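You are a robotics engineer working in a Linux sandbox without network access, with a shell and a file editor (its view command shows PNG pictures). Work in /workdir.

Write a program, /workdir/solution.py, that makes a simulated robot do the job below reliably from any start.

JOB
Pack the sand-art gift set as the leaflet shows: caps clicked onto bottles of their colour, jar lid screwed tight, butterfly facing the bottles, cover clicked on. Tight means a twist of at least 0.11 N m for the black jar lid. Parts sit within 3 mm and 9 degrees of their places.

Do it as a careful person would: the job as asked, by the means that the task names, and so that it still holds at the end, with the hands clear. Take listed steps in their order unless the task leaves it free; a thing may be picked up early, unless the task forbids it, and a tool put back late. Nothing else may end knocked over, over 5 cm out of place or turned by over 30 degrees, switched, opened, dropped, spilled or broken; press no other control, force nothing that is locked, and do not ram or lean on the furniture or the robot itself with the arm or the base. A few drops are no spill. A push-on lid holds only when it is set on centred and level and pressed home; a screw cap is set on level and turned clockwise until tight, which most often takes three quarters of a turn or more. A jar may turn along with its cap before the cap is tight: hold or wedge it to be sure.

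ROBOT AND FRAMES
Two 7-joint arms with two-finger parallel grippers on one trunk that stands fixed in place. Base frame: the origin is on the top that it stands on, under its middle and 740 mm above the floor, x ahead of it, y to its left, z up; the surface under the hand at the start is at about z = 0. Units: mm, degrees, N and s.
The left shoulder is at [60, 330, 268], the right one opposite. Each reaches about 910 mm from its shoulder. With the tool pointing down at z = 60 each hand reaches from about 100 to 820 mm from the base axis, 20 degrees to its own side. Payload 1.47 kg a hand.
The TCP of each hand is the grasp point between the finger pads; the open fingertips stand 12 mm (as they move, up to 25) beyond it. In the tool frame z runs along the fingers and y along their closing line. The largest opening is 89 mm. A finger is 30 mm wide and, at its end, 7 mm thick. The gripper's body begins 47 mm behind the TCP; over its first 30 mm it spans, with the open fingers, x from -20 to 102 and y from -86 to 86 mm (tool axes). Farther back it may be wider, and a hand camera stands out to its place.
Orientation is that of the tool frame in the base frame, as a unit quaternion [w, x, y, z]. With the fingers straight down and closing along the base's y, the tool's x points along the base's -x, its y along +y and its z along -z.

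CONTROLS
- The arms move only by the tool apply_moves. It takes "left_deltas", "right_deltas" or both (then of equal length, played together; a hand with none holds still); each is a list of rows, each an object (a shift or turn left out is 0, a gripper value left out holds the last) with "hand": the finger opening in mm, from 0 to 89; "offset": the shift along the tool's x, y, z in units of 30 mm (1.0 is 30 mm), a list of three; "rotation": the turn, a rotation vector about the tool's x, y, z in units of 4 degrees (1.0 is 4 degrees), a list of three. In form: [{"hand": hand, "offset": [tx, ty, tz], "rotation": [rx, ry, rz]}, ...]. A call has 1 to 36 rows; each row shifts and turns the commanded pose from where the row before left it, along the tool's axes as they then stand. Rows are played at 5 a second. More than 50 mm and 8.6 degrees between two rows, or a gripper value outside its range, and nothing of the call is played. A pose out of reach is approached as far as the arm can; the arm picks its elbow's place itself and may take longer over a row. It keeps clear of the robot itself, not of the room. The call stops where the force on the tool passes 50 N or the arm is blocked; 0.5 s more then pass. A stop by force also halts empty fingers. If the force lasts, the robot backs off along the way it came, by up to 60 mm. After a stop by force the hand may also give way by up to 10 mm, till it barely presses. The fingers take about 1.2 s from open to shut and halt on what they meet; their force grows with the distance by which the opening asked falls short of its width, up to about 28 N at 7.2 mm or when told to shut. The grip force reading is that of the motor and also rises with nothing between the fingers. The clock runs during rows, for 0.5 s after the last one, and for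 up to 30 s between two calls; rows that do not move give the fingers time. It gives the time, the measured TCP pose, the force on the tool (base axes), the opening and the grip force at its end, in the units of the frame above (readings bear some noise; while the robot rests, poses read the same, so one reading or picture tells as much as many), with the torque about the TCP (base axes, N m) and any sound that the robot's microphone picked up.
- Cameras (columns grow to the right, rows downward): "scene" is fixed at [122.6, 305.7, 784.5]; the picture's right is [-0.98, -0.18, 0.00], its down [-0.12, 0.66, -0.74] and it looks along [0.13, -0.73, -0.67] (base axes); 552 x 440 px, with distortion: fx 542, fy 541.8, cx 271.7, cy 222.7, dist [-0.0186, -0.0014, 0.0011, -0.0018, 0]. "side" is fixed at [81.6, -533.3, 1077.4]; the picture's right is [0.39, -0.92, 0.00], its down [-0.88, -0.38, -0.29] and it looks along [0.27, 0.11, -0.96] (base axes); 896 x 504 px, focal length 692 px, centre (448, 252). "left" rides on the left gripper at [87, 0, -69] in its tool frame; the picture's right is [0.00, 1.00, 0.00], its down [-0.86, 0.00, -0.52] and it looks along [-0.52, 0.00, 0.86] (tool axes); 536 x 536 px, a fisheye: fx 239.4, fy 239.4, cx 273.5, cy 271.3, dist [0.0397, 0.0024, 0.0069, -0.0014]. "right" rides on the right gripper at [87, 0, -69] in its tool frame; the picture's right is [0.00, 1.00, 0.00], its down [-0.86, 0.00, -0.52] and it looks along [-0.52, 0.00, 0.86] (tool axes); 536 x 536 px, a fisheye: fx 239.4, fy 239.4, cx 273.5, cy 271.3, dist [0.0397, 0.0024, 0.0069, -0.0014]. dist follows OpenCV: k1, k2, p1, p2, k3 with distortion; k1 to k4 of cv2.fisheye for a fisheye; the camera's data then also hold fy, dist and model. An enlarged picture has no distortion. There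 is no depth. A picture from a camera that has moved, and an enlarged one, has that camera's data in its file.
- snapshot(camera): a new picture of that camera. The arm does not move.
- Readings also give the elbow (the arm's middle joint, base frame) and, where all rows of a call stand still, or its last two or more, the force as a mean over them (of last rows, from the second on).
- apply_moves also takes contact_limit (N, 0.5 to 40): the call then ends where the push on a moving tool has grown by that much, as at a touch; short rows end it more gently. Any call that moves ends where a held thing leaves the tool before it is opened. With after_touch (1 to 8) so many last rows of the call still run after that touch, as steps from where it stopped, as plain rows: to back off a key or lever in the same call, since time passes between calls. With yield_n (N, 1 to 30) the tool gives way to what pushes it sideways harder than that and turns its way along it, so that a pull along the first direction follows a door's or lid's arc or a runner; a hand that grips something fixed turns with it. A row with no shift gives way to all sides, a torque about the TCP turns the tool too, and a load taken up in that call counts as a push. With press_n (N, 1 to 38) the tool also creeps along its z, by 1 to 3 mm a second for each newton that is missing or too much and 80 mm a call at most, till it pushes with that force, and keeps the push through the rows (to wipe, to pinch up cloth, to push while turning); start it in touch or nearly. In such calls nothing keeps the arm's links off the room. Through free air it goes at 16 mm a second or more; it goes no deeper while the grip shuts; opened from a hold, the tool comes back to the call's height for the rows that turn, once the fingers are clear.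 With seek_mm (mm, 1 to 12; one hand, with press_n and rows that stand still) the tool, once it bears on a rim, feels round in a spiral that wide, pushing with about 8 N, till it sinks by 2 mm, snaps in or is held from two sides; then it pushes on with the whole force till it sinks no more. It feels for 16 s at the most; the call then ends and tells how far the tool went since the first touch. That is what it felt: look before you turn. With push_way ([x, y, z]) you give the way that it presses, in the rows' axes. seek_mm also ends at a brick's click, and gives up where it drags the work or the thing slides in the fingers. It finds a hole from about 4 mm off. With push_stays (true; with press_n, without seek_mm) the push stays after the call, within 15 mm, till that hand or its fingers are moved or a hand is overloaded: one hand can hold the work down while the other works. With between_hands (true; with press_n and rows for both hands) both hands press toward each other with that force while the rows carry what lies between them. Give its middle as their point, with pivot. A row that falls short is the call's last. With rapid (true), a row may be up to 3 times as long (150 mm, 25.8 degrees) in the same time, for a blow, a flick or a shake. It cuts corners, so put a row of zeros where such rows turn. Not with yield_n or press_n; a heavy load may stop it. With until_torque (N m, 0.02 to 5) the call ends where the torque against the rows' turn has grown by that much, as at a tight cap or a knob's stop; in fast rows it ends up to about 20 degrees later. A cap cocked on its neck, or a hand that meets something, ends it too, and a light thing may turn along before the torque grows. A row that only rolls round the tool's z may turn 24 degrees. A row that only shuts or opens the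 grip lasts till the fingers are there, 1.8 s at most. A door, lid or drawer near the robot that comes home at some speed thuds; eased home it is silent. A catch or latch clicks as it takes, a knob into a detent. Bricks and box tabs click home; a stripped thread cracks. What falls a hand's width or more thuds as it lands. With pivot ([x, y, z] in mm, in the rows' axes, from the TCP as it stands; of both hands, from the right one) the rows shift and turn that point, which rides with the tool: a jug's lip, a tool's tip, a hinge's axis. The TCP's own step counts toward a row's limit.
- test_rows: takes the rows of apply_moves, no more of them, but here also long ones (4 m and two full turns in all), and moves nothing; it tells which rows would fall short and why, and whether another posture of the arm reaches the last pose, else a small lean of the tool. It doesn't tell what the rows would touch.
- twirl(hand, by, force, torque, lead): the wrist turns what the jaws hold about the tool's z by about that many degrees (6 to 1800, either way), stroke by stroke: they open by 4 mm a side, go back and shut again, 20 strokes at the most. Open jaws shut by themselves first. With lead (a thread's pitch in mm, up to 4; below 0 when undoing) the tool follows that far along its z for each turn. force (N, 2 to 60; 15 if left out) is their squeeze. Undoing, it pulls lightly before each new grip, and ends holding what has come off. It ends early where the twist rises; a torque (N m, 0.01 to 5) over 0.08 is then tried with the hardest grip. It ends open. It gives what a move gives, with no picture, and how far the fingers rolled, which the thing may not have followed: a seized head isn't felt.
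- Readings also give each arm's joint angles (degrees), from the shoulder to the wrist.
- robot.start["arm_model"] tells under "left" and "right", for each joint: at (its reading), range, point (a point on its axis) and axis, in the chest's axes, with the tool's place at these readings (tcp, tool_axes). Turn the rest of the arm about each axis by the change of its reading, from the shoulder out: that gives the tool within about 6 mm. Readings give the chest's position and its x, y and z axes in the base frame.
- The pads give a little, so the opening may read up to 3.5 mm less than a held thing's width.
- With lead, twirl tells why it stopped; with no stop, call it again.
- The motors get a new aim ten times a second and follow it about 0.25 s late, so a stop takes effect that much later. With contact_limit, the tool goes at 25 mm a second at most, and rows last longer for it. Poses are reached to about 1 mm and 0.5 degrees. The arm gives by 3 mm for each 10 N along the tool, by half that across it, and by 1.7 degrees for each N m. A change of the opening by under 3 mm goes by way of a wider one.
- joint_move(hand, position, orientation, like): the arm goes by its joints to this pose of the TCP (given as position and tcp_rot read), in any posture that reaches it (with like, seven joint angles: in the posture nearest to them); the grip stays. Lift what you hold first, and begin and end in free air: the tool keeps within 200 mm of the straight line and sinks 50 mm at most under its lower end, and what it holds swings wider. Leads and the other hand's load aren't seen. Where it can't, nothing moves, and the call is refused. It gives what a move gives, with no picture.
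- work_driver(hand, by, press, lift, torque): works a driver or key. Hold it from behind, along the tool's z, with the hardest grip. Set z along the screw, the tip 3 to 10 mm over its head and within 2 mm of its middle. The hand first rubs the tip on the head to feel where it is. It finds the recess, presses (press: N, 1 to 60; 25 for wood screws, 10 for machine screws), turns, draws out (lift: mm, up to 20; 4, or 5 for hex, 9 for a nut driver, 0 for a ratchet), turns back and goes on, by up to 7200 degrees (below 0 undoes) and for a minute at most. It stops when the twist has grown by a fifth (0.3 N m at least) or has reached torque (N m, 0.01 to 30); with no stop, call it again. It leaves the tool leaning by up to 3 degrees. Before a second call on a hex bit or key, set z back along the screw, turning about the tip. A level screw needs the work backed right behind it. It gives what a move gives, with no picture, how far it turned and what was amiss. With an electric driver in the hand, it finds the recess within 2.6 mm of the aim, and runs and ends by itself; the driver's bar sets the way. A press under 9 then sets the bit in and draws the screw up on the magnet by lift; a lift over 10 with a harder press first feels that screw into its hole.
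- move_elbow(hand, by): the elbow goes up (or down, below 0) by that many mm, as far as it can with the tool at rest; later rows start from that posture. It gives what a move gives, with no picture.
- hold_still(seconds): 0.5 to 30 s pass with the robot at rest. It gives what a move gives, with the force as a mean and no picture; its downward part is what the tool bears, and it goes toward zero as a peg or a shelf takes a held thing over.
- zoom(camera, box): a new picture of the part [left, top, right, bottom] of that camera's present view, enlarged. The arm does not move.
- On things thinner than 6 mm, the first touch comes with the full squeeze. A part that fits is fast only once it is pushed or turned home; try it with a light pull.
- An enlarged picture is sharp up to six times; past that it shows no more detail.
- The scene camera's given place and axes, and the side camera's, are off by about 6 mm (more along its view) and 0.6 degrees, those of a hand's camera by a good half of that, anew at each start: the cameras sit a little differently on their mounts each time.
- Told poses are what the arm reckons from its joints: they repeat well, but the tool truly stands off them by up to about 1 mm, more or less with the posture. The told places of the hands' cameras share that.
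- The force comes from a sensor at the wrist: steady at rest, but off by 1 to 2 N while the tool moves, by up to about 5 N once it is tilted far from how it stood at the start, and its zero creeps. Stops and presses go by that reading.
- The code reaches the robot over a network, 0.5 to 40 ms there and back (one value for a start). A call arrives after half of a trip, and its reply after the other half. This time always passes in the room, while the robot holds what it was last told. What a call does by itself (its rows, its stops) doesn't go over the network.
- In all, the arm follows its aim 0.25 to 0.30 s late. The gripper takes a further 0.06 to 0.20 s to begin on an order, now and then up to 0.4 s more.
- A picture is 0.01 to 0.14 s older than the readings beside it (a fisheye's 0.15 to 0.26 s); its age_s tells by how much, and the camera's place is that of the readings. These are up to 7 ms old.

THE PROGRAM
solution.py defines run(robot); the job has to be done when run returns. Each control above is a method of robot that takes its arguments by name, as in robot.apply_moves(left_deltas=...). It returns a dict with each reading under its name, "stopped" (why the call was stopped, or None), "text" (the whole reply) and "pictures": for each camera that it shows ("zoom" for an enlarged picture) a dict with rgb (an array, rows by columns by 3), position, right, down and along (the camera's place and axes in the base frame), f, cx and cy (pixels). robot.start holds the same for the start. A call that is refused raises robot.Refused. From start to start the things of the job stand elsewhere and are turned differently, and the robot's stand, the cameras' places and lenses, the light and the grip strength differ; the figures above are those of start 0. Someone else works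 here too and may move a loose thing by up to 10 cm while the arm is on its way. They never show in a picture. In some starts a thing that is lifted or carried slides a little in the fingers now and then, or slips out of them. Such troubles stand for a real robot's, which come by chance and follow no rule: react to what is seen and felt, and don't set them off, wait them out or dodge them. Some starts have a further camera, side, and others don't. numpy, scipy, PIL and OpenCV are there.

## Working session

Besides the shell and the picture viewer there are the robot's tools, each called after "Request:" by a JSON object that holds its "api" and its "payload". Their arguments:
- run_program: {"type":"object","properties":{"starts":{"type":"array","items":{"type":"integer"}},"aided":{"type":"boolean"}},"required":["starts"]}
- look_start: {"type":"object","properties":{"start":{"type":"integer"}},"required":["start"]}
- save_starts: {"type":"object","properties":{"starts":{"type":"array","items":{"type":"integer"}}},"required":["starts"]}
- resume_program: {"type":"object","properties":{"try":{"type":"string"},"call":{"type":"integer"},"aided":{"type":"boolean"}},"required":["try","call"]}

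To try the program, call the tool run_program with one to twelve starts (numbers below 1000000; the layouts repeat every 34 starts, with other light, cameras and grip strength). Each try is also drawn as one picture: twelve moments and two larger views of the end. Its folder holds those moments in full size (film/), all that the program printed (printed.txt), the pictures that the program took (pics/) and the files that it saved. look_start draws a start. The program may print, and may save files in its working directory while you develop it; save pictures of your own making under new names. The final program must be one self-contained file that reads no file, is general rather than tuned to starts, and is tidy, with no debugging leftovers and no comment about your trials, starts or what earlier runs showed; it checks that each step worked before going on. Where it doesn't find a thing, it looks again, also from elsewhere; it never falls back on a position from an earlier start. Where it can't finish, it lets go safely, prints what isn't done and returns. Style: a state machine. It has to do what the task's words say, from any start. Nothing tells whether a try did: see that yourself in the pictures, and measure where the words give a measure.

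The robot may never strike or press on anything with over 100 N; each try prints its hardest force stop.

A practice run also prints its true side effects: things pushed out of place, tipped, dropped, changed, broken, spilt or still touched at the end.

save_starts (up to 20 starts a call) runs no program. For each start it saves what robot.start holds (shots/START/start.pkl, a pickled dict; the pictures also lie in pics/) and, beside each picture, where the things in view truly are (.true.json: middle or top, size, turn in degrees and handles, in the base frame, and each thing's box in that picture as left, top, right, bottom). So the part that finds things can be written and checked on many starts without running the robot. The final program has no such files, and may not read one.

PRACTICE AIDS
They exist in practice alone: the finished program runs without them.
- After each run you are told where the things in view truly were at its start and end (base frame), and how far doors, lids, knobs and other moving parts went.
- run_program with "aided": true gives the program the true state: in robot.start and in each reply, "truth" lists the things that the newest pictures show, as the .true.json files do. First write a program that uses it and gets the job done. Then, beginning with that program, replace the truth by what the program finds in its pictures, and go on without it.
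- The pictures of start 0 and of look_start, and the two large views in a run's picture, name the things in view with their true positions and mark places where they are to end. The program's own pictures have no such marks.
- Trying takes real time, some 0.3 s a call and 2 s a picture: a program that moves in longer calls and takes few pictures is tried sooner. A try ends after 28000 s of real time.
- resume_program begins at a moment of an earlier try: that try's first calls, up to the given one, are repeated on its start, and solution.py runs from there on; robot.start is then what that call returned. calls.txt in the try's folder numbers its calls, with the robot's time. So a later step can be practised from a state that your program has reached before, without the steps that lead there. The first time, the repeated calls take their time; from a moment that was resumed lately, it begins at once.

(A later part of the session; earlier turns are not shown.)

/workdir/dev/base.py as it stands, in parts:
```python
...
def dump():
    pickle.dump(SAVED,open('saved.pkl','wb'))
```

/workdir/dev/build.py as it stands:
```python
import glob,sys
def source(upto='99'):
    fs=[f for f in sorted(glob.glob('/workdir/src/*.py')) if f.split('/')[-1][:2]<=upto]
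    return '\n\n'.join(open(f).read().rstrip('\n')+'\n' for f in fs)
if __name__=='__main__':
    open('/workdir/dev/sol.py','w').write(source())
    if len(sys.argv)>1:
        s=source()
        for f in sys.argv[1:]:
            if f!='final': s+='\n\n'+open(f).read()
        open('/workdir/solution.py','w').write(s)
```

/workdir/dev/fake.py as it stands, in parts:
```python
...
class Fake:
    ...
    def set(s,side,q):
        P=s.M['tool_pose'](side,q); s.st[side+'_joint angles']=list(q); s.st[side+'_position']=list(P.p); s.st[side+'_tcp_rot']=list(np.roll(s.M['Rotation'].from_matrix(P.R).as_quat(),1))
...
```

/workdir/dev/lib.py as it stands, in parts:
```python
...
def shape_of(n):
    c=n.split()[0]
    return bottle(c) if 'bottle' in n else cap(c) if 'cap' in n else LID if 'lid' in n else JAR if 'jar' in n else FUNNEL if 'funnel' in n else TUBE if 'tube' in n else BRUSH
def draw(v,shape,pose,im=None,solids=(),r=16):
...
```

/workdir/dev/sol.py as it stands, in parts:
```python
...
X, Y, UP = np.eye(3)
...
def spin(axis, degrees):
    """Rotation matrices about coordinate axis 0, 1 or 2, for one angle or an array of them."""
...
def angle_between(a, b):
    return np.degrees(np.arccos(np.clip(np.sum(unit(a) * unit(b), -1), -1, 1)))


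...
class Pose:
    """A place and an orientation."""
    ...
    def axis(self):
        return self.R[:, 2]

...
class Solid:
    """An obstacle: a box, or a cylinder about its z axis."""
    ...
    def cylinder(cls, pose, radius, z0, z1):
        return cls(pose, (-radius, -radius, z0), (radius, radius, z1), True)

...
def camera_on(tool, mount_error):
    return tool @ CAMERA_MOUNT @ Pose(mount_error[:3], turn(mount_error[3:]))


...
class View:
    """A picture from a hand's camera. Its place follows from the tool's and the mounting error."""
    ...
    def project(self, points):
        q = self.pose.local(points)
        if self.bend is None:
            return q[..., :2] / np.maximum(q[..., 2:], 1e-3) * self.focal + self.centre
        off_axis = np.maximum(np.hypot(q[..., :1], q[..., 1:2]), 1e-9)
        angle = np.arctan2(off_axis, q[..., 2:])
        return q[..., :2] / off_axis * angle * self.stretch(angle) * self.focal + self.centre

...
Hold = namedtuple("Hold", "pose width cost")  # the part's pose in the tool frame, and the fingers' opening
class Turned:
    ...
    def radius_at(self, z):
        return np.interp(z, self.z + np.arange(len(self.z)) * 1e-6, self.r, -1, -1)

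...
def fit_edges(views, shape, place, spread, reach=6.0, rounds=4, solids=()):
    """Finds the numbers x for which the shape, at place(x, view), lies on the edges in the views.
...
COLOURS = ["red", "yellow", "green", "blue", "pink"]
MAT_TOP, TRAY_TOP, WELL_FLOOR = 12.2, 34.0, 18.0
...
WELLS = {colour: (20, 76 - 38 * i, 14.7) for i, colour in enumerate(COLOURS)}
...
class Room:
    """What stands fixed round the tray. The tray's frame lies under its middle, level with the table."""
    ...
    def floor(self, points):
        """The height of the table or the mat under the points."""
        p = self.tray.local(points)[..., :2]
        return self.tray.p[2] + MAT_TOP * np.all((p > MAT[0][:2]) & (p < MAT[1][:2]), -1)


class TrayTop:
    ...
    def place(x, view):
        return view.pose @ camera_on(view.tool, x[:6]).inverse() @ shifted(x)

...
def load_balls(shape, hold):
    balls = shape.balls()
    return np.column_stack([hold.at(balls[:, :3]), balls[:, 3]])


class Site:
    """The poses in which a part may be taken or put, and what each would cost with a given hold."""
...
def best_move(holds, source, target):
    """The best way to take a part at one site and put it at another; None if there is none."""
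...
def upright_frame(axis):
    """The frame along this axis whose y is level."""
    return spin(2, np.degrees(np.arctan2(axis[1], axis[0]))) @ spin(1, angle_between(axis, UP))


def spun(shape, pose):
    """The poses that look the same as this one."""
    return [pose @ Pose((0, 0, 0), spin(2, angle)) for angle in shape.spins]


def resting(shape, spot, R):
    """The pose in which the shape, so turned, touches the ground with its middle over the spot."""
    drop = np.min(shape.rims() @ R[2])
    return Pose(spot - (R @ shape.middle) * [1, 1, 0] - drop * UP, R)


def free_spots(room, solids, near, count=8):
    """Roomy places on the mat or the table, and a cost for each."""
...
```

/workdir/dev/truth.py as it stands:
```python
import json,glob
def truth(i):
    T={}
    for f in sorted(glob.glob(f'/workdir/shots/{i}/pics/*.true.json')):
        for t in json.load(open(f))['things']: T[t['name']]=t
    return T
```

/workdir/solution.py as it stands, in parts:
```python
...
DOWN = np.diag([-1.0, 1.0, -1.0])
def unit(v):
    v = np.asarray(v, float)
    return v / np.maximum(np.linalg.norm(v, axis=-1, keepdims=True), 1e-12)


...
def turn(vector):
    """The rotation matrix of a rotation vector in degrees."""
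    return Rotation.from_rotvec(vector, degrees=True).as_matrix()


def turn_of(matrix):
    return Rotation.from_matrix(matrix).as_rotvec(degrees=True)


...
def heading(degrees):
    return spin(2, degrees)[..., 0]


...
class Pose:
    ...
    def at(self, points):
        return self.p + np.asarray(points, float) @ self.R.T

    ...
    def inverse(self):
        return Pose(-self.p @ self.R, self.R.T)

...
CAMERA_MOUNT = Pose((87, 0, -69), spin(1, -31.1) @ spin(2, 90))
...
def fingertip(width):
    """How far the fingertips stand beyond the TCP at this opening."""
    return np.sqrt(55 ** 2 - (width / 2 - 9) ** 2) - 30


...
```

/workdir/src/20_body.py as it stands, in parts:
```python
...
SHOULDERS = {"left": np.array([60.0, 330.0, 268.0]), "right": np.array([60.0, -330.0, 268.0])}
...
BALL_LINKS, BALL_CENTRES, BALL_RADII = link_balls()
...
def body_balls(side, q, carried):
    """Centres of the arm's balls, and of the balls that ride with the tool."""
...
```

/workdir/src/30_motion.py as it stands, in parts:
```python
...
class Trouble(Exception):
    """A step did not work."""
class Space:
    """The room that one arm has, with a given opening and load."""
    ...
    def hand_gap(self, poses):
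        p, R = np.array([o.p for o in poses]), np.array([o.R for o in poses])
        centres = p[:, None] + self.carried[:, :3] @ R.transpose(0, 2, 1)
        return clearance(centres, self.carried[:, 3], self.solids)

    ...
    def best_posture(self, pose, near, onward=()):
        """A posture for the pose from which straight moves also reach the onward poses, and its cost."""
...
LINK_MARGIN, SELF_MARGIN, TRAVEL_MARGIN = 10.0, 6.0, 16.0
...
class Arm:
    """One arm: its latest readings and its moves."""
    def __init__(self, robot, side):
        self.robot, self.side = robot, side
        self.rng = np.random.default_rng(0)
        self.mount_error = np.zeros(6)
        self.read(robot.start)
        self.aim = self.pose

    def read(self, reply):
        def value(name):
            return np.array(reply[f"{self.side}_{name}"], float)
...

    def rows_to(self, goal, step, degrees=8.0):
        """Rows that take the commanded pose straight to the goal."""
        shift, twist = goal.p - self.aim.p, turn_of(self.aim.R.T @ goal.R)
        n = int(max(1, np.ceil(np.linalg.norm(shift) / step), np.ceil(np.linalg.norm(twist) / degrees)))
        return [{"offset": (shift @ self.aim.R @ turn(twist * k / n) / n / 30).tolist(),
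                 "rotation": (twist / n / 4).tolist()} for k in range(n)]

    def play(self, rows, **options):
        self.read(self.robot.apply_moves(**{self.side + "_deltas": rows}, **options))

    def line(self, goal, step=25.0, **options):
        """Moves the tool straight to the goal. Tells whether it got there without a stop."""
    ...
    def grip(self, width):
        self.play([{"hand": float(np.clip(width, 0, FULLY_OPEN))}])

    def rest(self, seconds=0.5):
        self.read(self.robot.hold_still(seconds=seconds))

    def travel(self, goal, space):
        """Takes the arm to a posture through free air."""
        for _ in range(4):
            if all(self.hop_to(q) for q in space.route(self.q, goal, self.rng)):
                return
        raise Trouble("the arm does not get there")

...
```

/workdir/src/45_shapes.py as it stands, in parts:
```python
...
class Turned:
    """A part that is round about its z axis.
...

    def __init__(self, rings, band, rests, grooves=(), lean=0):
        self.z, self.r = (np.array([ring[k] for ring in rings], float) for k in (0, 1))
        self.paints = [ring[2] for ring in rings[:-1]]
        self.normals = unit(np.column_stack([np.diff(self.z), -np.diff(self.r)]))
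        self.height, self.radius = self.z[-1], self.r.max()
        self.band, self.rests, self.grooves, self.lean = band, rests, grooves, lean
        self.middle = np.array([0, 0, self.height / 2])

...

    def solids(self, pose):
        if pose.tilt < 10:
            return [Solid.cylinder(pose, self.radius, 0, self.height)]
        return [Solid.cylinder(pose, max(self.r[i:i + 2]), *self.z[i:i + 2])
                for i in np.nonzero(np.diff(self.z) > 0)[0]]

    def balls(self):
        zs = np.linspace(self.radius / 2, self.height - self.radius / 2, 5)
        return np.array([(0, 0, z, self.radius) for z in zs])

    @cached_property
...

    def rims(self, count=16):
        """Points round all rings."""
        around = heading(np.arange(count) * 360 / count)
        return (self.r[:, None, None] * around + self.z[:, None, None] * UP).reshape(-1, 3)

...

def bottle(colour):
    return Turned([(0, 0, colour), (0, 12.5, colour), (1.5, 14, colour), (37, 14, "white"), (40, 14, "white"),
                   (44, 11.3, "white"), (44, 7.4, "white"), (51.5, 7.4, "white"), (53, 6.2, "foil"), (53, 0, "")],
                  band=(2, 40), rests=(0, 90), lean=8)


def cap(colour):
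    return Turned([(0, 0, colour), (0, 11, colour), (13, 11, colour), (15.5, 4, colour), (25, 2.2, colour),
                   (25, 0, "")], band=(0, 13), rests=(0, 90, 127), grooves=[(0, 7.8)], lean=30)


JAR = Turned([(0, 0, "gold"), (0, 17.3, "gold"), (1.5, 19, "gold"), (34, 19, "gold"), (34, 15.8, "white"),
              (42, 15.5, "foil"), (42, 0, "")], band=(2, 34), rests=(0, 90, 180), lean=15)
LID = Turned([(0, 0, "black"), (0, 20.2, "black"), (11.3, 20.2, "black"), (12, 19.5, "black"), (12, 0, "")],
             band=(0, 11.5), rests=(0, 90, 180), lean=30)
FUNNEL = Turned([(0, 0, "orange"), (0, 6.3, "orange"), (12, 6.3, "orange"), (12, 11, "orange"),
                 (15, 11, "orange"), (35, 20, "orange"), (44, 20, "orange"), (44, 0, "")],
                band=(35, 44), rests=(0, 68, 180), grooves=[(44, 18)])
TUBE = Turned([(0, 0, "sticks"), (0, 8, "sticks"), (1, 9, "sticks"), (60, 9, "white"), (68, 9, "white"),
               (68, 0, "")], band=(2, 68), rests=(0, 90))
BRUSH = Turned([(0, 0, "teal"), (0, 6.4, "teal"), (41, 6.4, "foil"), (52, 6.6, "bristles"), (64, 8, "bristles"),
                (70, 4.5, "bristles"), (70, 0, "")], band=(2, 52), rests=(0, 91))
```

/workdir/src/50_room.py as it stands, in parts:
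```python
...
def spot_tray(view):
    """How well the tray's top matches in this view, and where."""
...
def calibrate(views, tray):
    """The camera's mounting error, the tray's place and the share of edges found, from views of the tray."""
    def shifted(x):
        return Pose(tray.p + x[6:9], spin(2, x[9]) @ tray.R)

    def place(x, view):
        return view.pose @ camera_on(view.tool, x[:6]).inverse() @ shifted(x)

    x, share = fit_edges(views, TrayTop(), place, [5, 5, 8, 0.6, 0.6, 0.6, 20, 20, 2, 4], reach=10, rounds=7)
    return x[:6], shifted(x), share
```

```bash
cd /workdir && python3 - <<'E'
s=open('src/45_shapes.py').read()
a=s.index('    def solids'); b=s.index('    def balls')
s=s[:a]+'''    def solids(self, pose):
        """Cylinders that cover it; nothing may pass under the overhang of an upright part."""
        rises = np.nonzero(np.diff(self.z) > 0)[0]
        radii = np.maximum(self.r[rises], self.r[rises + 1])
        if pose.tilt < 10:
            radii = np.maximum.accumulate(radii[::-1])[::-1]
        return [Solid.cylinder(pose, r, self.z[rises[radii == r][0]], self.z[rises[radii == r][-1] + 1])
                for r in np.unique(radii)]

'''+s[b:]
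s=s.replace('''def bottle(colour):
    return Turned([(0, 0, colour), (0, 12.5, colour), (1.5, 14, colour), (37, 14, "white"), (40, 14, "white"),
                   (44, 11.3, "white"), (44, 7.4, "white"), (51.5, 7.4, "white"), (53, 6.2, "foil"), (53, 0, "")],
                  band=(2, 40), rests=(0, 90), lean=8)


def cap(colour):
    return Turned([(0, 0, colour), (0, 11, colour), (13, 11, colour), (15.5, 4, colour), (25, 2.2, colour),
                   (25, 0, "")], band=(0, 13), rests=(0, 90, 127), grooves=[(0, 7.8)], lean=30)


''','''BOTTLE = Turned([(0, 0, "own"), (0, 12.5, "own"), (1.5, 14, "own"), (37, 14, "white"), (40, 14, "white"),
                 (44, 11.3, "white"), (44, 7.4, "white"), (51.5, 7.4, "white"), (53, 6.2, "foil"), (53, 0, "")],
                band=(2, 40), rests=(0, 90), lean=8)
CAP = Turned([(0, 0, "own"), (0, 11, "own"), (13, 11, "own"), (15.5, 4, "own"), (25, 2.2, "own"), (25, 0, "")],
             band=(0, 13), rests=(0, 90, 127), grooves=[(0, 7.8)], lean=30)
''')
for c in('gold','black','orange','teal','sticks'): s=s.replace(f'"{c}"','"own"')
open('src/45_shapes.py','w').write(s)
s=open('dev/lib.py').read()
s=s.replace("bottle(c) if","BOTTLE if").replace("cap(c) if","CAP if")
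open('dev/lib.py','w').write(s)
E
cat > src/65_world.py <<'E'
# ---------------------------------------------------------------- what is known of the parts


class Part:
    """A piece of the set. Its seat is a pose in the tray's frame, or in that of the part it goes on."""

    def __init__(self, name, shape, paint, seat, host=None):
        self.name, self.shape, self.paint, self.seat, self.host = name, shape, paint, Pose(seat), host
        self.pose = None

    def solids(self):
        return [] if self.pose is None else self.shape.solids(self.pose)


def gift_set():
    """The parts in the leaflet's order."""
    def well(name, z=WELL_FLOOR):
        return (*WELLS[name][:2], z)

    bottles = [Part(f"{colour} bottle", BOTTLE, colour, well(colour)) for colour in COLOURS]
    caps = [Part(f"{host.paint} cap", CAP, host.paint, (0, 0, 44), host) for host in bottles]
    jar = Part("jar", JAR, "gold", well("jar"))
    return [*bottles, *caps, jar, Part("lid", LID, "black", (0, 0, 34), jar),
            Part("funnel", FUNNEL, "orange", well("funnel", TRAY_TOP - 12)),
            Part("tube", TUBE, "sticks", well("tube")), Part("brush", BRUSH, "teal", well("brush"))]


class World:
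    """The room, the parts and the arms, and the moves that are possible among them."""

    def __init__(self, room, parts, arms):
        self.room, self.parts, self.arms = room, parts, arms

    def obstacles(self, arm, *ignored):
        other, = (a for a in self.arms if a is not arm)
        parts = [solid for part in self.parts if part not in ignored for solid in part.solids()]
        return self.room.furniture + parts + other.solids()

    def space(self, arm, width, carried=None, hold=None):
        load = load_balls(carried.shape, hold) if carried else ()
        return Space(arm.side, self.room.grounds + self.obstacles(arm, carried), width, load)

    def seat(self, part):
        frame = self.room.tray if part.host is None else Pose(part.host.pose.p, self.room.tray.R)
        return frame @ part.seat

    def source(self, arm, part):
        return Site(arm, part.shape, spun(part.shape, part.pose), self.room.grounds, self.obstacles(arm, part))

    def direct_move(self, arm, part, source):
        """A move straight to the part's seat."""
        grounds = self.room.grounds + (part.host.solids() if part.host else [])
        target = Site(arm, part.shape, spun(part.shape, self.seat(part)), grounds,
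                      self.obstacles(arm, part, part.host))
        return best_move([hold for hold in part.shape.holds if part.shape.fit_to_seat(hold)], source, target)

    def staging_move(self, arm, part, source, tilt):
        """A move that leaves the part at this tilt in a roomy place."""
        solids = self.obstacles(arm, part)
        turns = [spin(2, yaw) @ spin(1, side * tilt) for yaw in range(0, 360, 30) for side in {1, -1 if tilt else 1}]
        spots = free_spots(self.room, solids, part.pose.p)
        if not spots:
            return None
        poses = [resting(part.shape, spot, R) for spot, _ in spots for R in turns]
        costs = np.repeat([cost for _, cost in spots], len(turns))
        return best_move(part.shape.holds, source, Site(arm, part.shape, poses, self.room.grounds, solids, costs))

    def staging_tilts(self, part):
        """The tilts at which the part would be better off, the best first."""
        shape = part.shape
        lower = [tilt for tilt in shape.rests[1:] if tilt < part.pose.tilt + 15]
        return [0] + [shape.lean] * (shape.lean > 0) + lower
E
python3 - <<'E'
s=open('/workdir/src/30_motion.py').read()
s=s.replace('''    def rows_to(''','''    def solids(self):
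        """Cylinders that cover the arm as it stands."""
        centres = body_balls(self.side, self.q, np.zeros((1, 4)))[0][0]
        return ([Solid.cylinder(Pose(p), r, -r, r) for p, r in zip(centres[::2], BALL_RADII[::2] + 12)]
                + [Solid.cylinder(self.pose, 112, -170, 30),
                   Solid.cylinder(Pose(SHOULDERS[self.side]), 64, -SHOULDERS[self.side][2], 0)])

    def rows_to(''')
open('/workdir/src/30_motion.py','w').write(s)
s=open('/workdir/src/45_shapes.py').read()
s=s.replace('''    def rims(''','''    def fit_to_seat(self, hold):
        """Whether it can be brought home in this hold: by its side, and leaning little enough."""
        pitch = angle_between(hold.pose.axis, -UP)
        centred = self.steepest > 0 or abs(hold.pose.p[0]) < 0.1
        return abs(hold.pose.axis[1]) < 0.5 and pitch < self.steepest + 1 and centred

    def rims(''')
s=s.replace("grooves=(), lean=0):","grooves=(), lean=0, steepest=60):").replace("self.grooves, self.lean = band, rests, grooves, lean","self.grooves, self.lean, self.steepest = band, rests, grooves, lean, steepest")
s=s.replace("grooves=[(0, 7.8)], lean=30)","grooves=[(0, 7.8)], lean=30, steepest=20)").replace("rests=(0, 90, 180), lean=30)","rests=(0, 90, 180), lean=30, steepest=0)")
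open('/workdir/src/45_shapes.py','w').write(s)
E
python3 dev/build.py; cd dev; cat > p2.py <<'E'
from lib import *
import time,sol
from truth import truth
from fake import Fake
def key(n):
    w=n.split(); return w[0]+' '+w[-1] if w[-1] in('bottle','cap') else w[-1]
def true_pose(t,shape,tray,rng):
    c=np.array(t['centre'],float)
    if t['tilt']<3: return Pose([c[0],c[1],12.2 if c[2]-shape.height/2>6 else 0])
    away=0 if c[0]>tray.p[0] else 180
    if t['tilt']==90: yaw=min((t['yaw']+90,t['yaw']-90),key=lambda y:abs((y-away+180)%360-180))
    elif t['tilt']<40: yaw=away
    else: yaw=away+rng.uniform(-60,60)
    R=spin(2,yaw)@spin(1,t['tilt']); P=resting(shape,c*[1,1,0],R); return P
def make(i,rng):
    T=truth(i); c=np.array(T['butterfly card pack']['centre']); tray=Pose([c[0]+145,c[1]-257.5,0]); room=Room(tray)
    room.furniture+=[Solid(tray,(-151,198,0),(-139,317,89))]+([Solid(tray,(-69,143,0),(80,352,92)),Solid(tray,(-3,217,0),(14,278,112))])
    parts=gift_set(); rb=Fake(i,vars(sol)); rb.set('left',np.array([-45,-10,0,110,0,80,-135.])); rb.start=dict(rb.st)
    L,R=Arm(rb,'left'),Arm(rb,'right')
    for n,t in T.items():
        for p in parts:
            if p.name==key(n): p.pose=true_pose(t,p.shape,tray,rng)
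    return World(room,parts,[L,R]),L,R,rb
def desc(m):
    return f"cost {m.cost:.0f} hold {m.hold.cost:.0f} w{m.hold.width:.0f} pitch {angle_between(m.hold.pose.axis,-UP):.0f} tilts {angle_between(m.take.tool.axis,-UP):.0f}/{angle_between(m.put.tool.axis,-UP):.0f} reach {m.take.cost:.0f}/{m.put.cost:.0f}"
if __name__=='__main__':
  for i in map(int,sys.argv[1:]):
    rng=np.random.default_rng(i); W,L,R,rb=make(i,rng); t00=time.time()
    for p in W.parts:
        for k in range(4):
            t0=time.time(); src=W.source(R,p); m=W.direct_move(R,p,src); rel=(p.pose.p-W.room.tray.p).round()
            if m:
                if m.cost>100 or p.pose.tilt>3 or k: print(i,p.name,rel,round(p.pose.tilt),'direct',desc(m),round(time.time()-t0,1))
                if m.cost<150: break
            for tilt in W.staging_tilts(p):
                s=W.staging_move(R,p,src,tilt)
                if s: break
            if not s: print(i,p.name,rel,round(p.pose.tilt),'FAIL',round(time.time()-t0,1)); break
            print(i,p.name,rel,round(p.pose.tilt),'stage',tilt,desc(s),round(time.time()-t0,1))
            p.pose=s.put.part if tilt>45 else Pose([*s.put.part.p[:2],W.room.floor(s.put.part.p)])
            p.pose.R=upright_frame(p.pose.axis)
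        p.pose=W.seat(p)
    print(i,'time',round(time.time()-t00),flush=True)
E
export OMP_NUM_THREADS=1 OPENBLAS_NUM_THREADS=1; (timeout 500 python3 p2.py 0 3 4 6 > /tmp/a.txt 2>&1 &  timeout 500 python3 p2.py 11 28 12 > /tmp/b.txt 2>&1; wait); cat /tmp/a.txt /tmp/b.txt
```

```text
0 yellow bottle [ 127. -274.   14.] 90 stage 90 cost 82 hold 24 w28 pitch 100 tilts 18/10 reach 17/13 10.7
0 yellow bottle [  32. -202.   26.] 90 stage 8 cost 176 hold 44 w28 pitch 70 tilts 25/62 reach 20/47 11.1
0 yellow bottle [-122. -252.   12.] 0 direct cost 40 hold 11 w28 pitch 0 tilts 0/0 reach 16/9 6.5
0 lid [ -37. -280.   12.] 0 stage 0 cost 63 hold 19 w40 pitch 10 tilts 10/10 reach 16/14 14.2
0 lid [ -75. -255.   12.] 0 direct cost 35 hold 10 w40 pitch 0 tilts 0/0 reach 14/6 2.6
0 brush [-145.  -12.   12.] 0 stage 0 cost 112 hold 41 w13 pitch 40 tilts 40/40 reach 8/12 7.3
0 brush [-150. -150.   12.] 0 stage 0 cost 66 hold 4 w13 pitch 40 tilts 40/40 reach 11/13 10.7
0 brush [-150. -150.   12.] 0 stage 0 cost 66 hold 4 w13 pitch 40 tilts 40/40 reach 11/13 10.6
0 brush [-150. -150.   12.] 0 stage 0 cost 66 hold 4 w13 pitch 40 tilts 40/40 reach 11/13 10.5
0 time 178
3 red bottle [-236.  -13.   14.] 90 direct cost 185 hold 28 w28 pitch 40 tilts 50/40 reach 82/18 3.7
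3 red bottle [-236.  -13.   14.] 90 stage 0 cost 147 hold 5 w28 pitch 40 tilts 50/40 reach 108/8 14.2
3 red bottle [ -75. -195.   12.] 0 direct cost 33 hold 11 w28 pitch 0 tilts 0/0 reach 8/10 7.1
3 lid [-216.  -88.    9.] 27 stage 0 cost 87 hold 25 w40 pitch 40 tilts 15/40 reach 25/8 18.4
3 lid [ -90. -195.   12.] 0 direct cost 36 hold 10 w40 pitch 0 tilts 0/0 reach 13/9 2.3
3 brush [-145.  -12.   12.] 0 stage 0 cost 113 hold 41 w13 pitch 40 tilts 40/40 reach 10/11 6.0
3 brush [-255.   45.    0.] 0 stage 0 cost 72 hold 6 w13 pitch 40 tilts 40/40 reach 15/15 11.7
3 brush [-255.   45.    0.] 0 stage 0 cost 72 hold 6 w13 pitch 40 tilts 40/40 reach 15/15 11.0
3 brush [-255.   45.    0.] 0 stage 0 cost 72 hold 6 w13 pitch 40 tilts 40/40 reach 15/15 10.9
3 time 152
11 yellow bottle [ -19. -316.   12.] 0 direct cost 115 hold 34 w28 pitch 20 tilts 20/20 reach 45/9 6.7
11 pink bottle [ 122. -316.   14.] 90 FAIL 3.4
11 blue cap [-219. -322.   11.] 90 FAIL 4.1
11 lid [-213. -198.   10.] 31 stage 0 cost 96 hold 25 w40 pitch 40 tilts 12/40 reach 36/10 23.6
11 lid [-150. -225.   12.] 0 direct cost 44 hold 10 w40 pitch 0 tilts 0/0 reach 22/8 2.1
11 brush [-145.  -12.   12.] 0 stage 0 cost 106 hold 41 w13 pitch 40 tilts 40/40 reach 6/7 6.7
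11 brush [-120. -180.   12.] 0 stage 0 cost 61 hold 4 w13 pitch 40 tilts 40/40 reach 10/9 10.4
11 brush [-120. -225.   12.] 0 stage 0 cost 59 hold 4 w13 pitch 40 tilts 40/40 reach 9/9 10.5
11 brush [-120. -225.   12.] 0 stage 0 cost 59 hold 4 w13 pitch 40 tilts 40/40 reach 9/9 10.1
11 time 158
28 yellow bottle [-226. -126.   14.] 90 stage 90 cost 85 hold 2 w28 pitch 120 tilts 30/30 reach 32/9 28.8
28 yellow bottle [-142. -242.   26.] 90 stage 90 cost 37 hold 0 w28 pitch 100 tilts 10/10 reach 15/14 19.8
28 yellow bottle [-138. -255.   26.] 90 direct cost 248 hold 53 w28 pitch 20 tilts 71/20 reach 126/9 2.8
28 yellow bottle [-138. -255.   26.] 90 stage 0 cost 335 hold 47 w28 pitch 70 tilts 25/70 reach 159/53 13.8
28 yellow bottle [-255.   45.    0.] 0 direct cost 58 hold 18 w28 pitch 10 tilts 10/10 reach 21/10 12.0
28 green bottle [  10. -310.   12.] 0 direct cost 102 hold 27 w28 pitch 30 tilts 30/30 reach 30/15 9.2
28 yellow cap [-217.  154.   11.] 90 stage 30 cost 138 hold 20 w22 pitch 90 tilts 15/60 reach 27/51 6.1
28 yellow cap [-255.  111.    0.] 0 direct cost 43 hold 14 w22 pitch 0 tilts 0/0 reach 19/9 2.0
28 blue cap [-241.  -46.   17.] 127 stage 90 cost 134 hold 17 w22 pitch 150 tilts 25/60 reach 24/41 27.3
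28 blue cap [  49. -249.   23.] 90 stage 30 cost 111 hold 20 w22 pitch 90 tilts 15/60 reach 11/40 22.5
28 blue cap [  55. -252.   12.] 0 direct cost 49 hold 14 w22 pitch 0 tilts 0/0 reach 24/9 4.3
28 brush [-145.  -12.   12.] 0 stage 0 cost 106 hold 41 w13 pitch 40 tilts 40/40 reach 6/7 5.9
28 brush [-120. -180.   12.] 0 stage 0 cost 61 hold 4 w13 pitch 40 tilts 40/40 reach 10/9 9.9
28 brush [-120. -225.   12.] 0 stage 0 cost 59 hold 4 w13 pitch 40 tilts 40/40 reach 9/9 9.9
28 brush [-120. -225.   12.] 0 stage 0 cost 59 hold 4 w13 pitch 40 tilts 40/40 reach 9/9 9.9
28 time 242
```

```bash
cd /workdir && python3 - <<'E'
s=open('src/30_motion.py').read()
s=s.replace('''        self.aim = self.pose

    def read''','''        self.aim = self.pose
        self.first_view = self.view_in(robot.start, side)

    def read''',1)
s=s.replace('''    def travel(''','''    def view_in(self, reply, name):
        return View(reply["pictures"][name], reply[f"{self.side}_position"], self.width, self.mount_error)

    def snapshot(self):
        return self.view_in(self.robot.snapshot(camera=self.side), self.side)

    def zoom(self, target, radius):
        """An enlarged view of a ball round the target."""
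        lens, local = self.first_view, camera_on(self.pose, self.mount_error).local(target)
        half = np.clip(lens.focal[0] * radius / np.linalg.norm(local), 45, 150)
        middle = np.clip(lens.project(lens.pose.at(local)), half + 1, len(lens.rgb) - half - 1)
        box = np.round(np.append(middle - half, middle + half)).astype(int).tolist()
        return self.view_in(self.robot.zoom(camera=self.side, box=box), "zoom")

    def travel(''',1)
open('src/30_motion.py','w').write(s)
s=open('src/65_world.py').read()
s+='''
    def viewpoint(self, arm, target, eyes, costs):
        """The best posture in which the arm's camera looks at the target from one of the eyes."""
        space, rolls = self.space(arm, arm.width), np.arange(0, 360, 20)
        tools = [tool_for_view(eye, target, roll) for eye in eyes for roll in rolls]
        costs = np.repeat(costs, len(rolls)) + 0.5 * angle_between([tool.axis for tool in tools], -UP)
        costs[space.hand_gap(tools) < TRAVEL_MARGIN + 2] = np.inf
        best, least = None, np.inf
        for i in np.argsort(costs):
            if costs[i] + 8 >= least:
                break
            posture, cost = space.best_posture(tools[i], arm.q)
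            if cost + costs[i] < least:
                best, least = posture, cost + costs[i]
        if best is None:
            raise Trouble("no place to look from")
        return best

    def look_from(self, arm, target, eyes, costs):
        arm.travel(self.viewpoint(arm, target, eyes, costs), self.space(arm, arm.width))
        arm.rest()


def tool_for_view(eye, target, roll):
    """The tool's pose in which the camera sees the target from the eye, a little above the fingers."""
    along = unit(target - eye)
    down = unit(heading(roll) - along * (heading(roll) @ along))
    return Pose(eye, np.column_stack([np.cross(down, along), down, along]) @ spin(0, -15)) @ CAMERA_MOUNT.inverse()
'''
open('src/65_world.py','w').write(s)
s=open('src/50_room.py').read()
s=s.replace("20, 20, 2, 4]","20, 20, 0.15, 4]")
open('src/50_room.py','w').write(s)
E
cat > dev/common.py <<'E'
import pickle
np.set_printoptions(precision=2,suppress=True,linewidth=200)
SAVED=[]
SURVEY=[((-60,-200,310),(0,-220,0)),((110,-255,300),(170,-270,0)),((-40,0,330),(0,0,0)),((-60,210,330),(-20,240,0)),((-170,290,310),(-230,300,0)),((-140,60,310),(-220,40,0)),((-140,-190,310),(-230,-200,0))]
def key(n):
    w=n.split(); return w[0]+' '+w[-1] if w[-1] in('bottle','cap') else 'card' if 'card' in n else w[-1]
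class Spy:
    def __init__(s,robot): s.robot=robot; s.truth={}; s.tag=''; s.note(robot.start)
    def note(s,r):
        for t in r.get('truth') or []: s.truth[key(t['name'])]=t
        s.last=r
    def __getattr__(s,n):
        a=getattr(s.robot,n)
        if n in('start','Refused'): return a
        def f(**k):
            r=a(**k); s.note(r)
            if n in('zoom','snapshot'):
                c=k['camera']; SAVED.append(dict(tag=s.tag,pic=list(r['pictures'].values())[0],p=r[c+'_position'],width=r[c+'_gripper_width'],truth=r.get('truth')))
            return r
        return f
def show(a,tag,ref=None):
    r=a.robot.last; extra={k:v for k,v in r.items() if not(k.startswith(('left_','right_','chest')) or k in('text','pictures','truth','time_s')) and v is not None}
    ref=a.aim if ref is None else ref
    print(tag,'d',a.pose.p-ref.p,turn_of(a.pose.R@ref.R.T),'F',a.force,'T',a.torque,'w',a.width,'g',a.squeeze,extra or '')
def prepare(robot):
    L,R=Arm(robot,'left'),Arm(robot,'right')
    m,tray=max((spot_tray(a.first_view) for a in(L,R)),key=lambda x:x[0])
    W=World(Room(tray),gift_set(),[L,R])
    tall=Solid(tray,(-330,-340,0),(200,400,125)); W.room.furniture.append(tall)
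    L.travel(np.array([-45,-10,0,110,0,80,-135.]),W.space(L,89)); R.grip(0)
    views=[];tv=[]
    for k,(eye,tg) in enumerate(SURVEY):
        sh=np.array([(dx,dy,0) for dx in(0,40) for dy in(0,40)])
        W.look_from(R,tray.at(tg),tray.at(eye+sh),np.linalg.norm(sh,axis=1)); robot.tag='survey'; views.append(R.snapshot())
        if k in(0,2,3,5): robot.tag='tray'; tv.append(R.zoom(tray.at((0,0,34)),110))
    W.room.furniture.remove(tall); W.room.furniture.append(Solid(tray,(-330,-340,0),(200,400,100)))
    W.room.furniture.append(Solid(tray,(-100,140,0),(110,360,115)))
    for az in(120,240):
        W.look_from(R,tray.at((0,0,34)),[tray.at([0,0,220]+heading(az)*70)],[0]); tv.append(R.zoom(tray.at((0,0,34)),115))
    R.mount_error,tray,share=calibrate(tv,spot_tray(tv[-1])[1])
    print('cal',R.mount_error,tray.p,turn_of(tray.R),share)
    for v in views: v.pose=camera_on(v.tool,R.mount_error)
    W.room=Room(tray)
    return W,L,R,views
E
cat > dev/e6.py <<'E'
BRUSH.band=(2,70); BRUSH.r[3:6]=6.4
def vertical(shape,tipz):
    w=2*shape.radius_at(np.mean(shape.band)); return [Hold(Pose((0,0,tipz+fingertip(w)),DOWN).inverse(),w,0)]
def exact(R,goal,tag=None):
    R.line(goal)
    if tag: show(R,tag)
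    err=goal.p-R.pose.p
    if np.linalg.norm(err)>.25:
        R.line(Pose(R.aim.p+err,R.aim.R)); R.aim=goal
        if tag: show(R,tag+' again')
def inhand(R,part,hold):
    R.rest(); R.robot.tag='hand '+part.name; v=R.zoom((R.pose@hold).at(part.shape.middle),part.shape.height/2+16)
    mid=part.shape.middle
    f=lambda x:Pose(hold.at(mid)+x[:3],turn([x[3],x[4],0])@hold.R)@Pose(-mid)
    x,share=fit_edges([v],part.shape,lambda x,v:v.tool@f(x),[4,.3,4,.5,4]); print('  inhand',x,round(share,2)); return f(x)
def pick(W,R,part,tipz):
    robot=R.robot; sh=part.shape; holds=vertical(sh,tipz)
    g=W.room.grounds+(part.host.solids() if part.host else [])
    m=best_move(holds,W.source(R,part),Site(R,sh,spun(sh,W.seat(part)),g,W.obstacles(R,part,part.host)))
    if not m: print(part.name,'no plan'); return
    R.grip(m.hold.width+10); R.travel(m.take.posture,W.space(R,R.width)); show(R,part.name+' arrived'); R.rest(); robot.tag='pre '+part.name
    v=R.zoom(part.pose.at(sh.middle),sh.height/2+20)
    x,share=fit_edges([v],sh,lambda x,v:part.pose+x,[5,5,.2],solids=W.obstacles(R,part)); print('  fit',x,round(share,2))
    tool=m.take.tool+x*[1,1,0]
    exact(R,tool+30*UP,'  above'); R.line(tool,contact_limit=8); show(R,'  down'); R.grip(0); show(R,'  grip')
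    R.line(tool+m.take.lift*UP); show(R,'  lift')
    hold=inhand(R,part,m.hold.pose)
    R.travel(m.put.posture,W.space(R,R.width,part,hold)); hold=inhand(R,part,hold)
    return m,hold
def insert(W,R,part,m,hold,depth,limit=8):
    tool=Pose(m.put.part.p-m.put.tool.R@hold.p,m.put.tool.R)
    exact(R,tool+(depth+4)*UP,'  over'); R.line(tool+-4*UP,step=3,contact_limit=limit); show(R,'  in',tool); return tool
def leave(W,R,part,m,tool):
    R.grip(m.hold.width+10); show(R,'  open',tool); R.line(tool+m.put.lift*UP); R.rest(); R.robot.tag='after '+part.name
    part.pose=m.put.part; sh=part.shape; v=R.zoom(part.pose.at(sh.middle),sh.height/2+20)
    x,share=fit_edges([v],sh,lambda x,v:part.pose+x,[3,3,3],solids=W.obstacles(R,part)); t=R.robot.truth[part.name]
    print('  seat fit',x,round(share,2),'truth',np.array(t['centre'])-part.pose.at(sh.middle),t['tilt'],t['foot_top_z'])
def run(robot):
    robot=Spy(robot)
    try:
        W,L,R,views=prepare(robot); tray=W.room.tray
        W.room.furniture+=[Solid(tray,(-151,198,0),(-139,317,89)),Solid(tray,(-69,143,0),(80,352,92)),Solid(tray,(-3,217,0),(14,278,112))]
        P={p.name:p for p in W.parts}
        for p in W.parts:
            c=np.array(robot.truth[p.name]['centre'],float); p.pose=Pose([*c[:2],W.room.floor(c)])
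        for n,tipz,depth in(('red bottle',22,16),('yellow bottle',22,16),('red cap',3,9),('yellow cap',3,9),('jar',20,16),('funnel',28,12),('tube',40,16),('brush',40,16)):
            part=P[n]; r=pick(W,R,part,tipz)
            if not r: continue
            m,hold=r; tool=insert(W,R,part,m,hold,depth)
            if 'cap' in n:
                for f in(10,15,20,30):
                    R.play([{}]*4,press_n=f); show(R,f'  press {f}',tool)
                R.aim=R.pose
            leave(W,R,part,m,tool)
        part=P['lid']; m,hold=pick(W,R,part,2); tool=insert(W,R,part,m,hold,10,5)
        W.arms=None; pickle.dump((R.mount_error,tray.p,tray.R,{p.name:(p.pose.p,p.pose.R) for p in W.parts},tool.p,tool.R),open('state.pkl','wb'))
    finally:
        pickle.dump(dict(shots=SAVED),open('saved.pkl','wb'))
E
python3 dev/build.py dev/common.py dev/e6.py; python3 -c "
import ast;ast.parse(open('/workdir/solution.py').read())"
```

```text
(no output)
```

Request:
{"api": "run_program", "payload": {"starts": [2], "aided": true}}

```text
start 2: the program crashed; ended at 8 s after 6 calls; force stops 0; side effects: none; picture: runs/013_start2/film.png
truly, at the start (base frame, mm): red sand bottle middle [533.0, -540.0, 27.0], turned 55.0 degrees; yellow sand bottle middle [540.0, -632.0, 27.0], turned -104.0 degrees; green sand bottle middle [162.0, -518.0, 27.0], turned -130.0 degrees; blue sand bottle middle [310.0, -477.0, 39.0], turned -160.0 degrees; pink sand bottle middle [190.0, -587.0, 27.0], turned -46.0 degrees; glitter jar middle [475.0, -476.0, 33.0], turned 113.0 degrees; orange funnel middle [221.0, -410.0, 34.0], turned 15.0 degrees; stick tube middle [300.0, -209.0, 46.0], turned -156.0 degrees; teal brush middle [271.0, -325.0, 47.0], turned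 -90.0 degrees; butterfly card pack middle [271.0, -55.0, 51.0], turned -90.0 degrees; red nozzle cap middle [477.0, -623.0, 25.0], turned 78.0 degrees; yellow nozzle cap middle [278.0, -425.0, 25.0], turned 112.0 degrees; green nozzle cap middle [295.0, -373.0, 25.0], turned 4.0 degrees; blue nozzle cap middle [402.0, -498.0, 25.0], turned -166.0 degrees; pink nozzle cap middle [225.0, -298.0, 25.0], turned -87.0 degrees; black jar lid middle [422.0, -575.0, 18.0], turned 56.0 degrees
truly, at the end (base frame, mm): red sand bottle middle [533.0, -540.0, 27.0], turned 55.0 degrees; yellow sand bottle middle [540.0, -632.0, 27.0], turned -104.0 degrees; green sand bottle middle [162.0, -518.0, 27.0], turned -130.0 degrees; blue sand bottle middle [310.0, -477.0, 39.0], turned -160.0 degrees; pink sand bottle middle [190.0, -587.0, 27.0], turned -46.0 degrees; glitter jar middle [475.0, -476.0, 33.0], turned 113.0 degrees; orange funnel middle [221.0, -410.0, 34.0], turned 15.0 degrees; stick tube middle [300.0, -209.0, 46.0], turned -156.0 degrees; teal brush middle [271.0, -325.0, 47.0], turned -90.0 degrees; butterfly card pack middle [271.0, -55.0, 51.0], turned -90.0 degrees; red nozzle cap middle [477.0, -623.0, 25.0], turned 78.0 degrees; yellow nozzle cap middle [278.0, -425.0, 25.0], turned 112.0 degrees; green nozzle cap middle [295.0, -373.0, 25.0], turned 4.0 degrees; blue nozzle cap middle [402.0, -498.0, 25.0], turned -166.0 degrees; pink nozzle cap middle [225.0, -298.0, 25.0], turned -87.0 degrees; black jar lid middle [422.0, -575.0, 18.0], turned 56.0 degrees
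Traceback (most recent call last):
  File "solution.py", line 1174, in run
    W,L,R,views=prepare(robot); tray=W.room.tray
                ~~~~~~~^^^^^^^
  File "solution.py", line 1121, in prepare
    W.look_from(R,tray.at(tg),tray.at(eye+sh),np.linalg.norm(sh,axis=1)); robot.tag='survey'; views.append(R.snapshot())
                                                                                                           ~~~~~~~~~~^^
  File "solution.py", line 469, in snapshot
    return self.view_in(self.robot.snapshot(camera=self.side), self.side)
                        ~~~~~~~~~~~~~~~~~~~^^^^^^^^^^^^^^^^^^
  File "solution.py", line 1105, in f
    c=k['camera']; SAVED.append(dict(tag=s.tag,pic=list(r['pictures'].values())[0],p=r[c+'_position'],width=r[c+'_gripper_width'],truth=r.get('truth')))
                                                                                     ~^^^^^^^^^^^^^^^
KeyError: 'right_position'
```

```bash
cd /workdir && sed -i 's/reply\[f"{self.side}_position"\], self.width/self.pose.p, self.width/' src/30_motion.py && python3 - <<'E'
s=open('dev/common.py').read()
s=s.replace("        s.last=r\n","        if 'right_position' in r: s.last=r\n").replace("p=r[c+'_position'],width=r[c+'_gripper_width']","p=s.last[c+'_position'],width=s.last[c+'_gripper_width']")
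open('dev/common.py','w').write(s)
E
python3 dev/build.py dev/common.py dev/e6.py
```

```text
(no output)
```

Request:
{"api": "run_program", "payload": {"starts": [2], "aided": true}}

```text
start 2: the program ran to its end; ended at 188 s after 163 calls; force stops 0; side effects: gift jar lid is still touched; picture: runs/014_start2/film.png
truly, at the start (base frame, mm): red sand bottle middle [533.0, -540.0, 27.0], turned 55.0 degrees; yellow sand bottle middle [540.0, -632.0, 27.0], turned -104.0 degrees; green sand bottle middle [162.0, -518.0, 27.0], turned -130.0 degrees; blue sand bottle middle [310.0, -477.0, 39.0], turned -160.0 degrees; pink sand bottle middle [190.0, -587.0, 27.0], turned -46.0 degrees; glitter jar middle [475.0, -476.0, 33.0], turned 113.0 degrees; orange funnel middle [221.0, -410.0, 34.0], turned 15.0 degrees; stick tube middle [300.0, -209.0, 46.0], turned -156.0 degrees; teal brush middle [271.0, -325.0, 47.0], turned -90.0 degrees; butterfly card pack middle [271.0, -55.0, 51.0], turned -90.0 degrees; red nozzle cap middle [477.0, -623.0, 25.0], turned 78.0 degrees; yellow nozzle cap middle [278.0, -425.0, 25.0], turned 112.0 degrees; green nozzle cap middle [295.0, -373.0, 25.0], turned 4.0 degrees; blue nozzle cap middle [402.0, -498.0, 25.0], turned -166.0 degrees; pink nozzle cap middle [225.0, -298.0, 25.0], turned -87.0 degrees; black jar lid middle [422.0, -575.0, 18.0], turned 56.0 degrees
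truly, at the end (base frame, mm): red sand bottle middle [438.0, -236.0, 45.0], turned -170.0 degrees; yellow sand bottle middle [540.0, -632.0, 27.0], turned -104.0 degrees; green sand bottle middle [162.0, -518.0, 27.0], turned -130.0 degrees; blue sand bottle middle [310.0, -477.0, 39.0], turned -160.0 degrees; pink sand bottle middle [190.0, -587.0, 27.0], turned -46.0 degrees; glitter jar middle [377.0, -242.0, 39.0], turned 143.0 degrees; orange funnel middle [377.0, -302.0, 42.0], turned 30.0 degrees; stick tube middle [376.0, -336.0, 59.0], turned 116.0 degrees; teal brush middle [376.0, -391.0, 53.0], turned -120.0 degrees; butterfly card pack middle [271.0, -55.0, 51.0], turned -90.0 degrees; red nozzle cap middle [477.0, -623.0, 25.0], turned 78.0 degrees; yellow nozzle cap middle [278.0, -425.0, 25.0], turned 112.0 degrees; green nozzle cap middle [295.0, -373.0, 25.0], turned 4.0 degrees; blue nozzle cap middle [402.0, -498.0, 25.0], turned -166.0 degrees; pink nozzle cap middle [225.0, -298.0, 25.0], turned -87.0 degrees; black jar lid middle [377.0, -242.0, 62.0], turned 131.0 degrees
 tilt': [-24.8, 56.1], 'stopped in row 8 (right hand)': "the force on the tool changed by as much as was asked; the commanded pose now lies on the row's line, as far along as the tool got"}
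  open d [-0.78 -0.33  1.1 ] [ 0.    0.   -0.16] F [ 0.   0.2 -0.1] T [-0.05  0.    0.01] w 22.9 g 0.0 {"right joints allow a turn about the tool's z of": [160.0, -240.0], 'head pan, tilt': [-24.8, 56.1]}
  seat fit [-2.33  0.33 -2.81] 0.9 truth [-0.68 -0.23  0.21] 0 [18.0, 88.0]
lid arrived d [0.3  1.1  0.06] [ 0.11 -0.03  0.09] F [ 0.1  0.2 -0.2] T [-0.04  0.02  0.02] w 50.8 g 0.1 {'head pan, tilt': [-24.8, 56.1]}
  fit [-0.17  0.14 -0.26] 1.0
  above d [0.27 0.76 0.36] [ 0.11 -0.03  0.09] F [ 0.1  0.1 -0.2] T [-0.02  0.01  0.02] w 50.8 g 0.0 {"right joints allow a turn about the tool's z of": [220.0, -170.0], 'head pan, tilt': [-24.8, 56.1]}
  above again d [-0.83 -0.64 -0.24] [ 0.11 -0.03  0.09] F [0.1 0.  0. ] T [-0.02  0.02  0.01] w 50.8 g 0.1 {"right joints allow a turn about the tool's z of": [220.0, -170.0], 'head pan, tilt': [-24.8, 56.1]}
  down d [-0.43 -0.74 -1.14] [0.14 0.08 0.09] F [ 0.1  0.1 -0.1] T [-0.03  0.02  0.02] w 50.8 g 0.1 {"right joints allow a turn about the tool's z of": [220.0, -210.0], 'head pan, tilt': [-24.8, 56.1]}
  grip d [-0.43 -0.74 -0.24] [0.14 0.08 0.09] F [0.  0.  0.1] T [-0.01  0.01  0.01] w 39.7 g 27.0 {"right joints allow a turn about the tool's z of": [220.0, -210.0], 'head pan, tilt': [-24.8, 56.1]}
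  lift d [-0.53 -0.54 -0.14] [ 0.11 -0.03  0.09] F [ 0.  -0.1 -0.3] T [0.01 0.   0.  ] w 39.7 g 27.4 {"right joints allow a turn about the tool's z of": [220.0, -170.0], 'head pan, tilt': [-24.8, 56.1]}
  inhand [-1.04  0.07  0.45  0.04  0.6 ] 1.0
  inhand [-0.08  0.02  0.06  0.01 -0.06] 1.0
  over d [-0.1  -0.05 -0.05] [-0.06 -0.15 -0.  ] F [-0.1  0.1 -0.1] T [-0.03  0.    0.02] w 39.7 g 26.8 {"right joints allow a turn about the tool's z of": [250.0, -150.0], 'head pan, tilt': [-24.8, 56.1]}
  in d [ 0.1  -0.05  3.05] [-0.06 -0.15 -0.  ] F [-0.2  0.1  0.7] T [-0.03  0.01  0.02] w 39.7 g 27.7 {'stopped': "stopped in row 6 (right hand): the force on the tool changed by as much as was asked; the commanded pose now lies on the row's line, as far along as the tool got", "right joints allow a turn about the tool's z of": [250.0, -150.0], 'head pan, tilt': [-24.8, 56.1], 'stopped in row 6 (right hand)': "the force on the tool changed by as much as was asked; the commanded pose now lies on the row's line, as far along as the tool got"}
```

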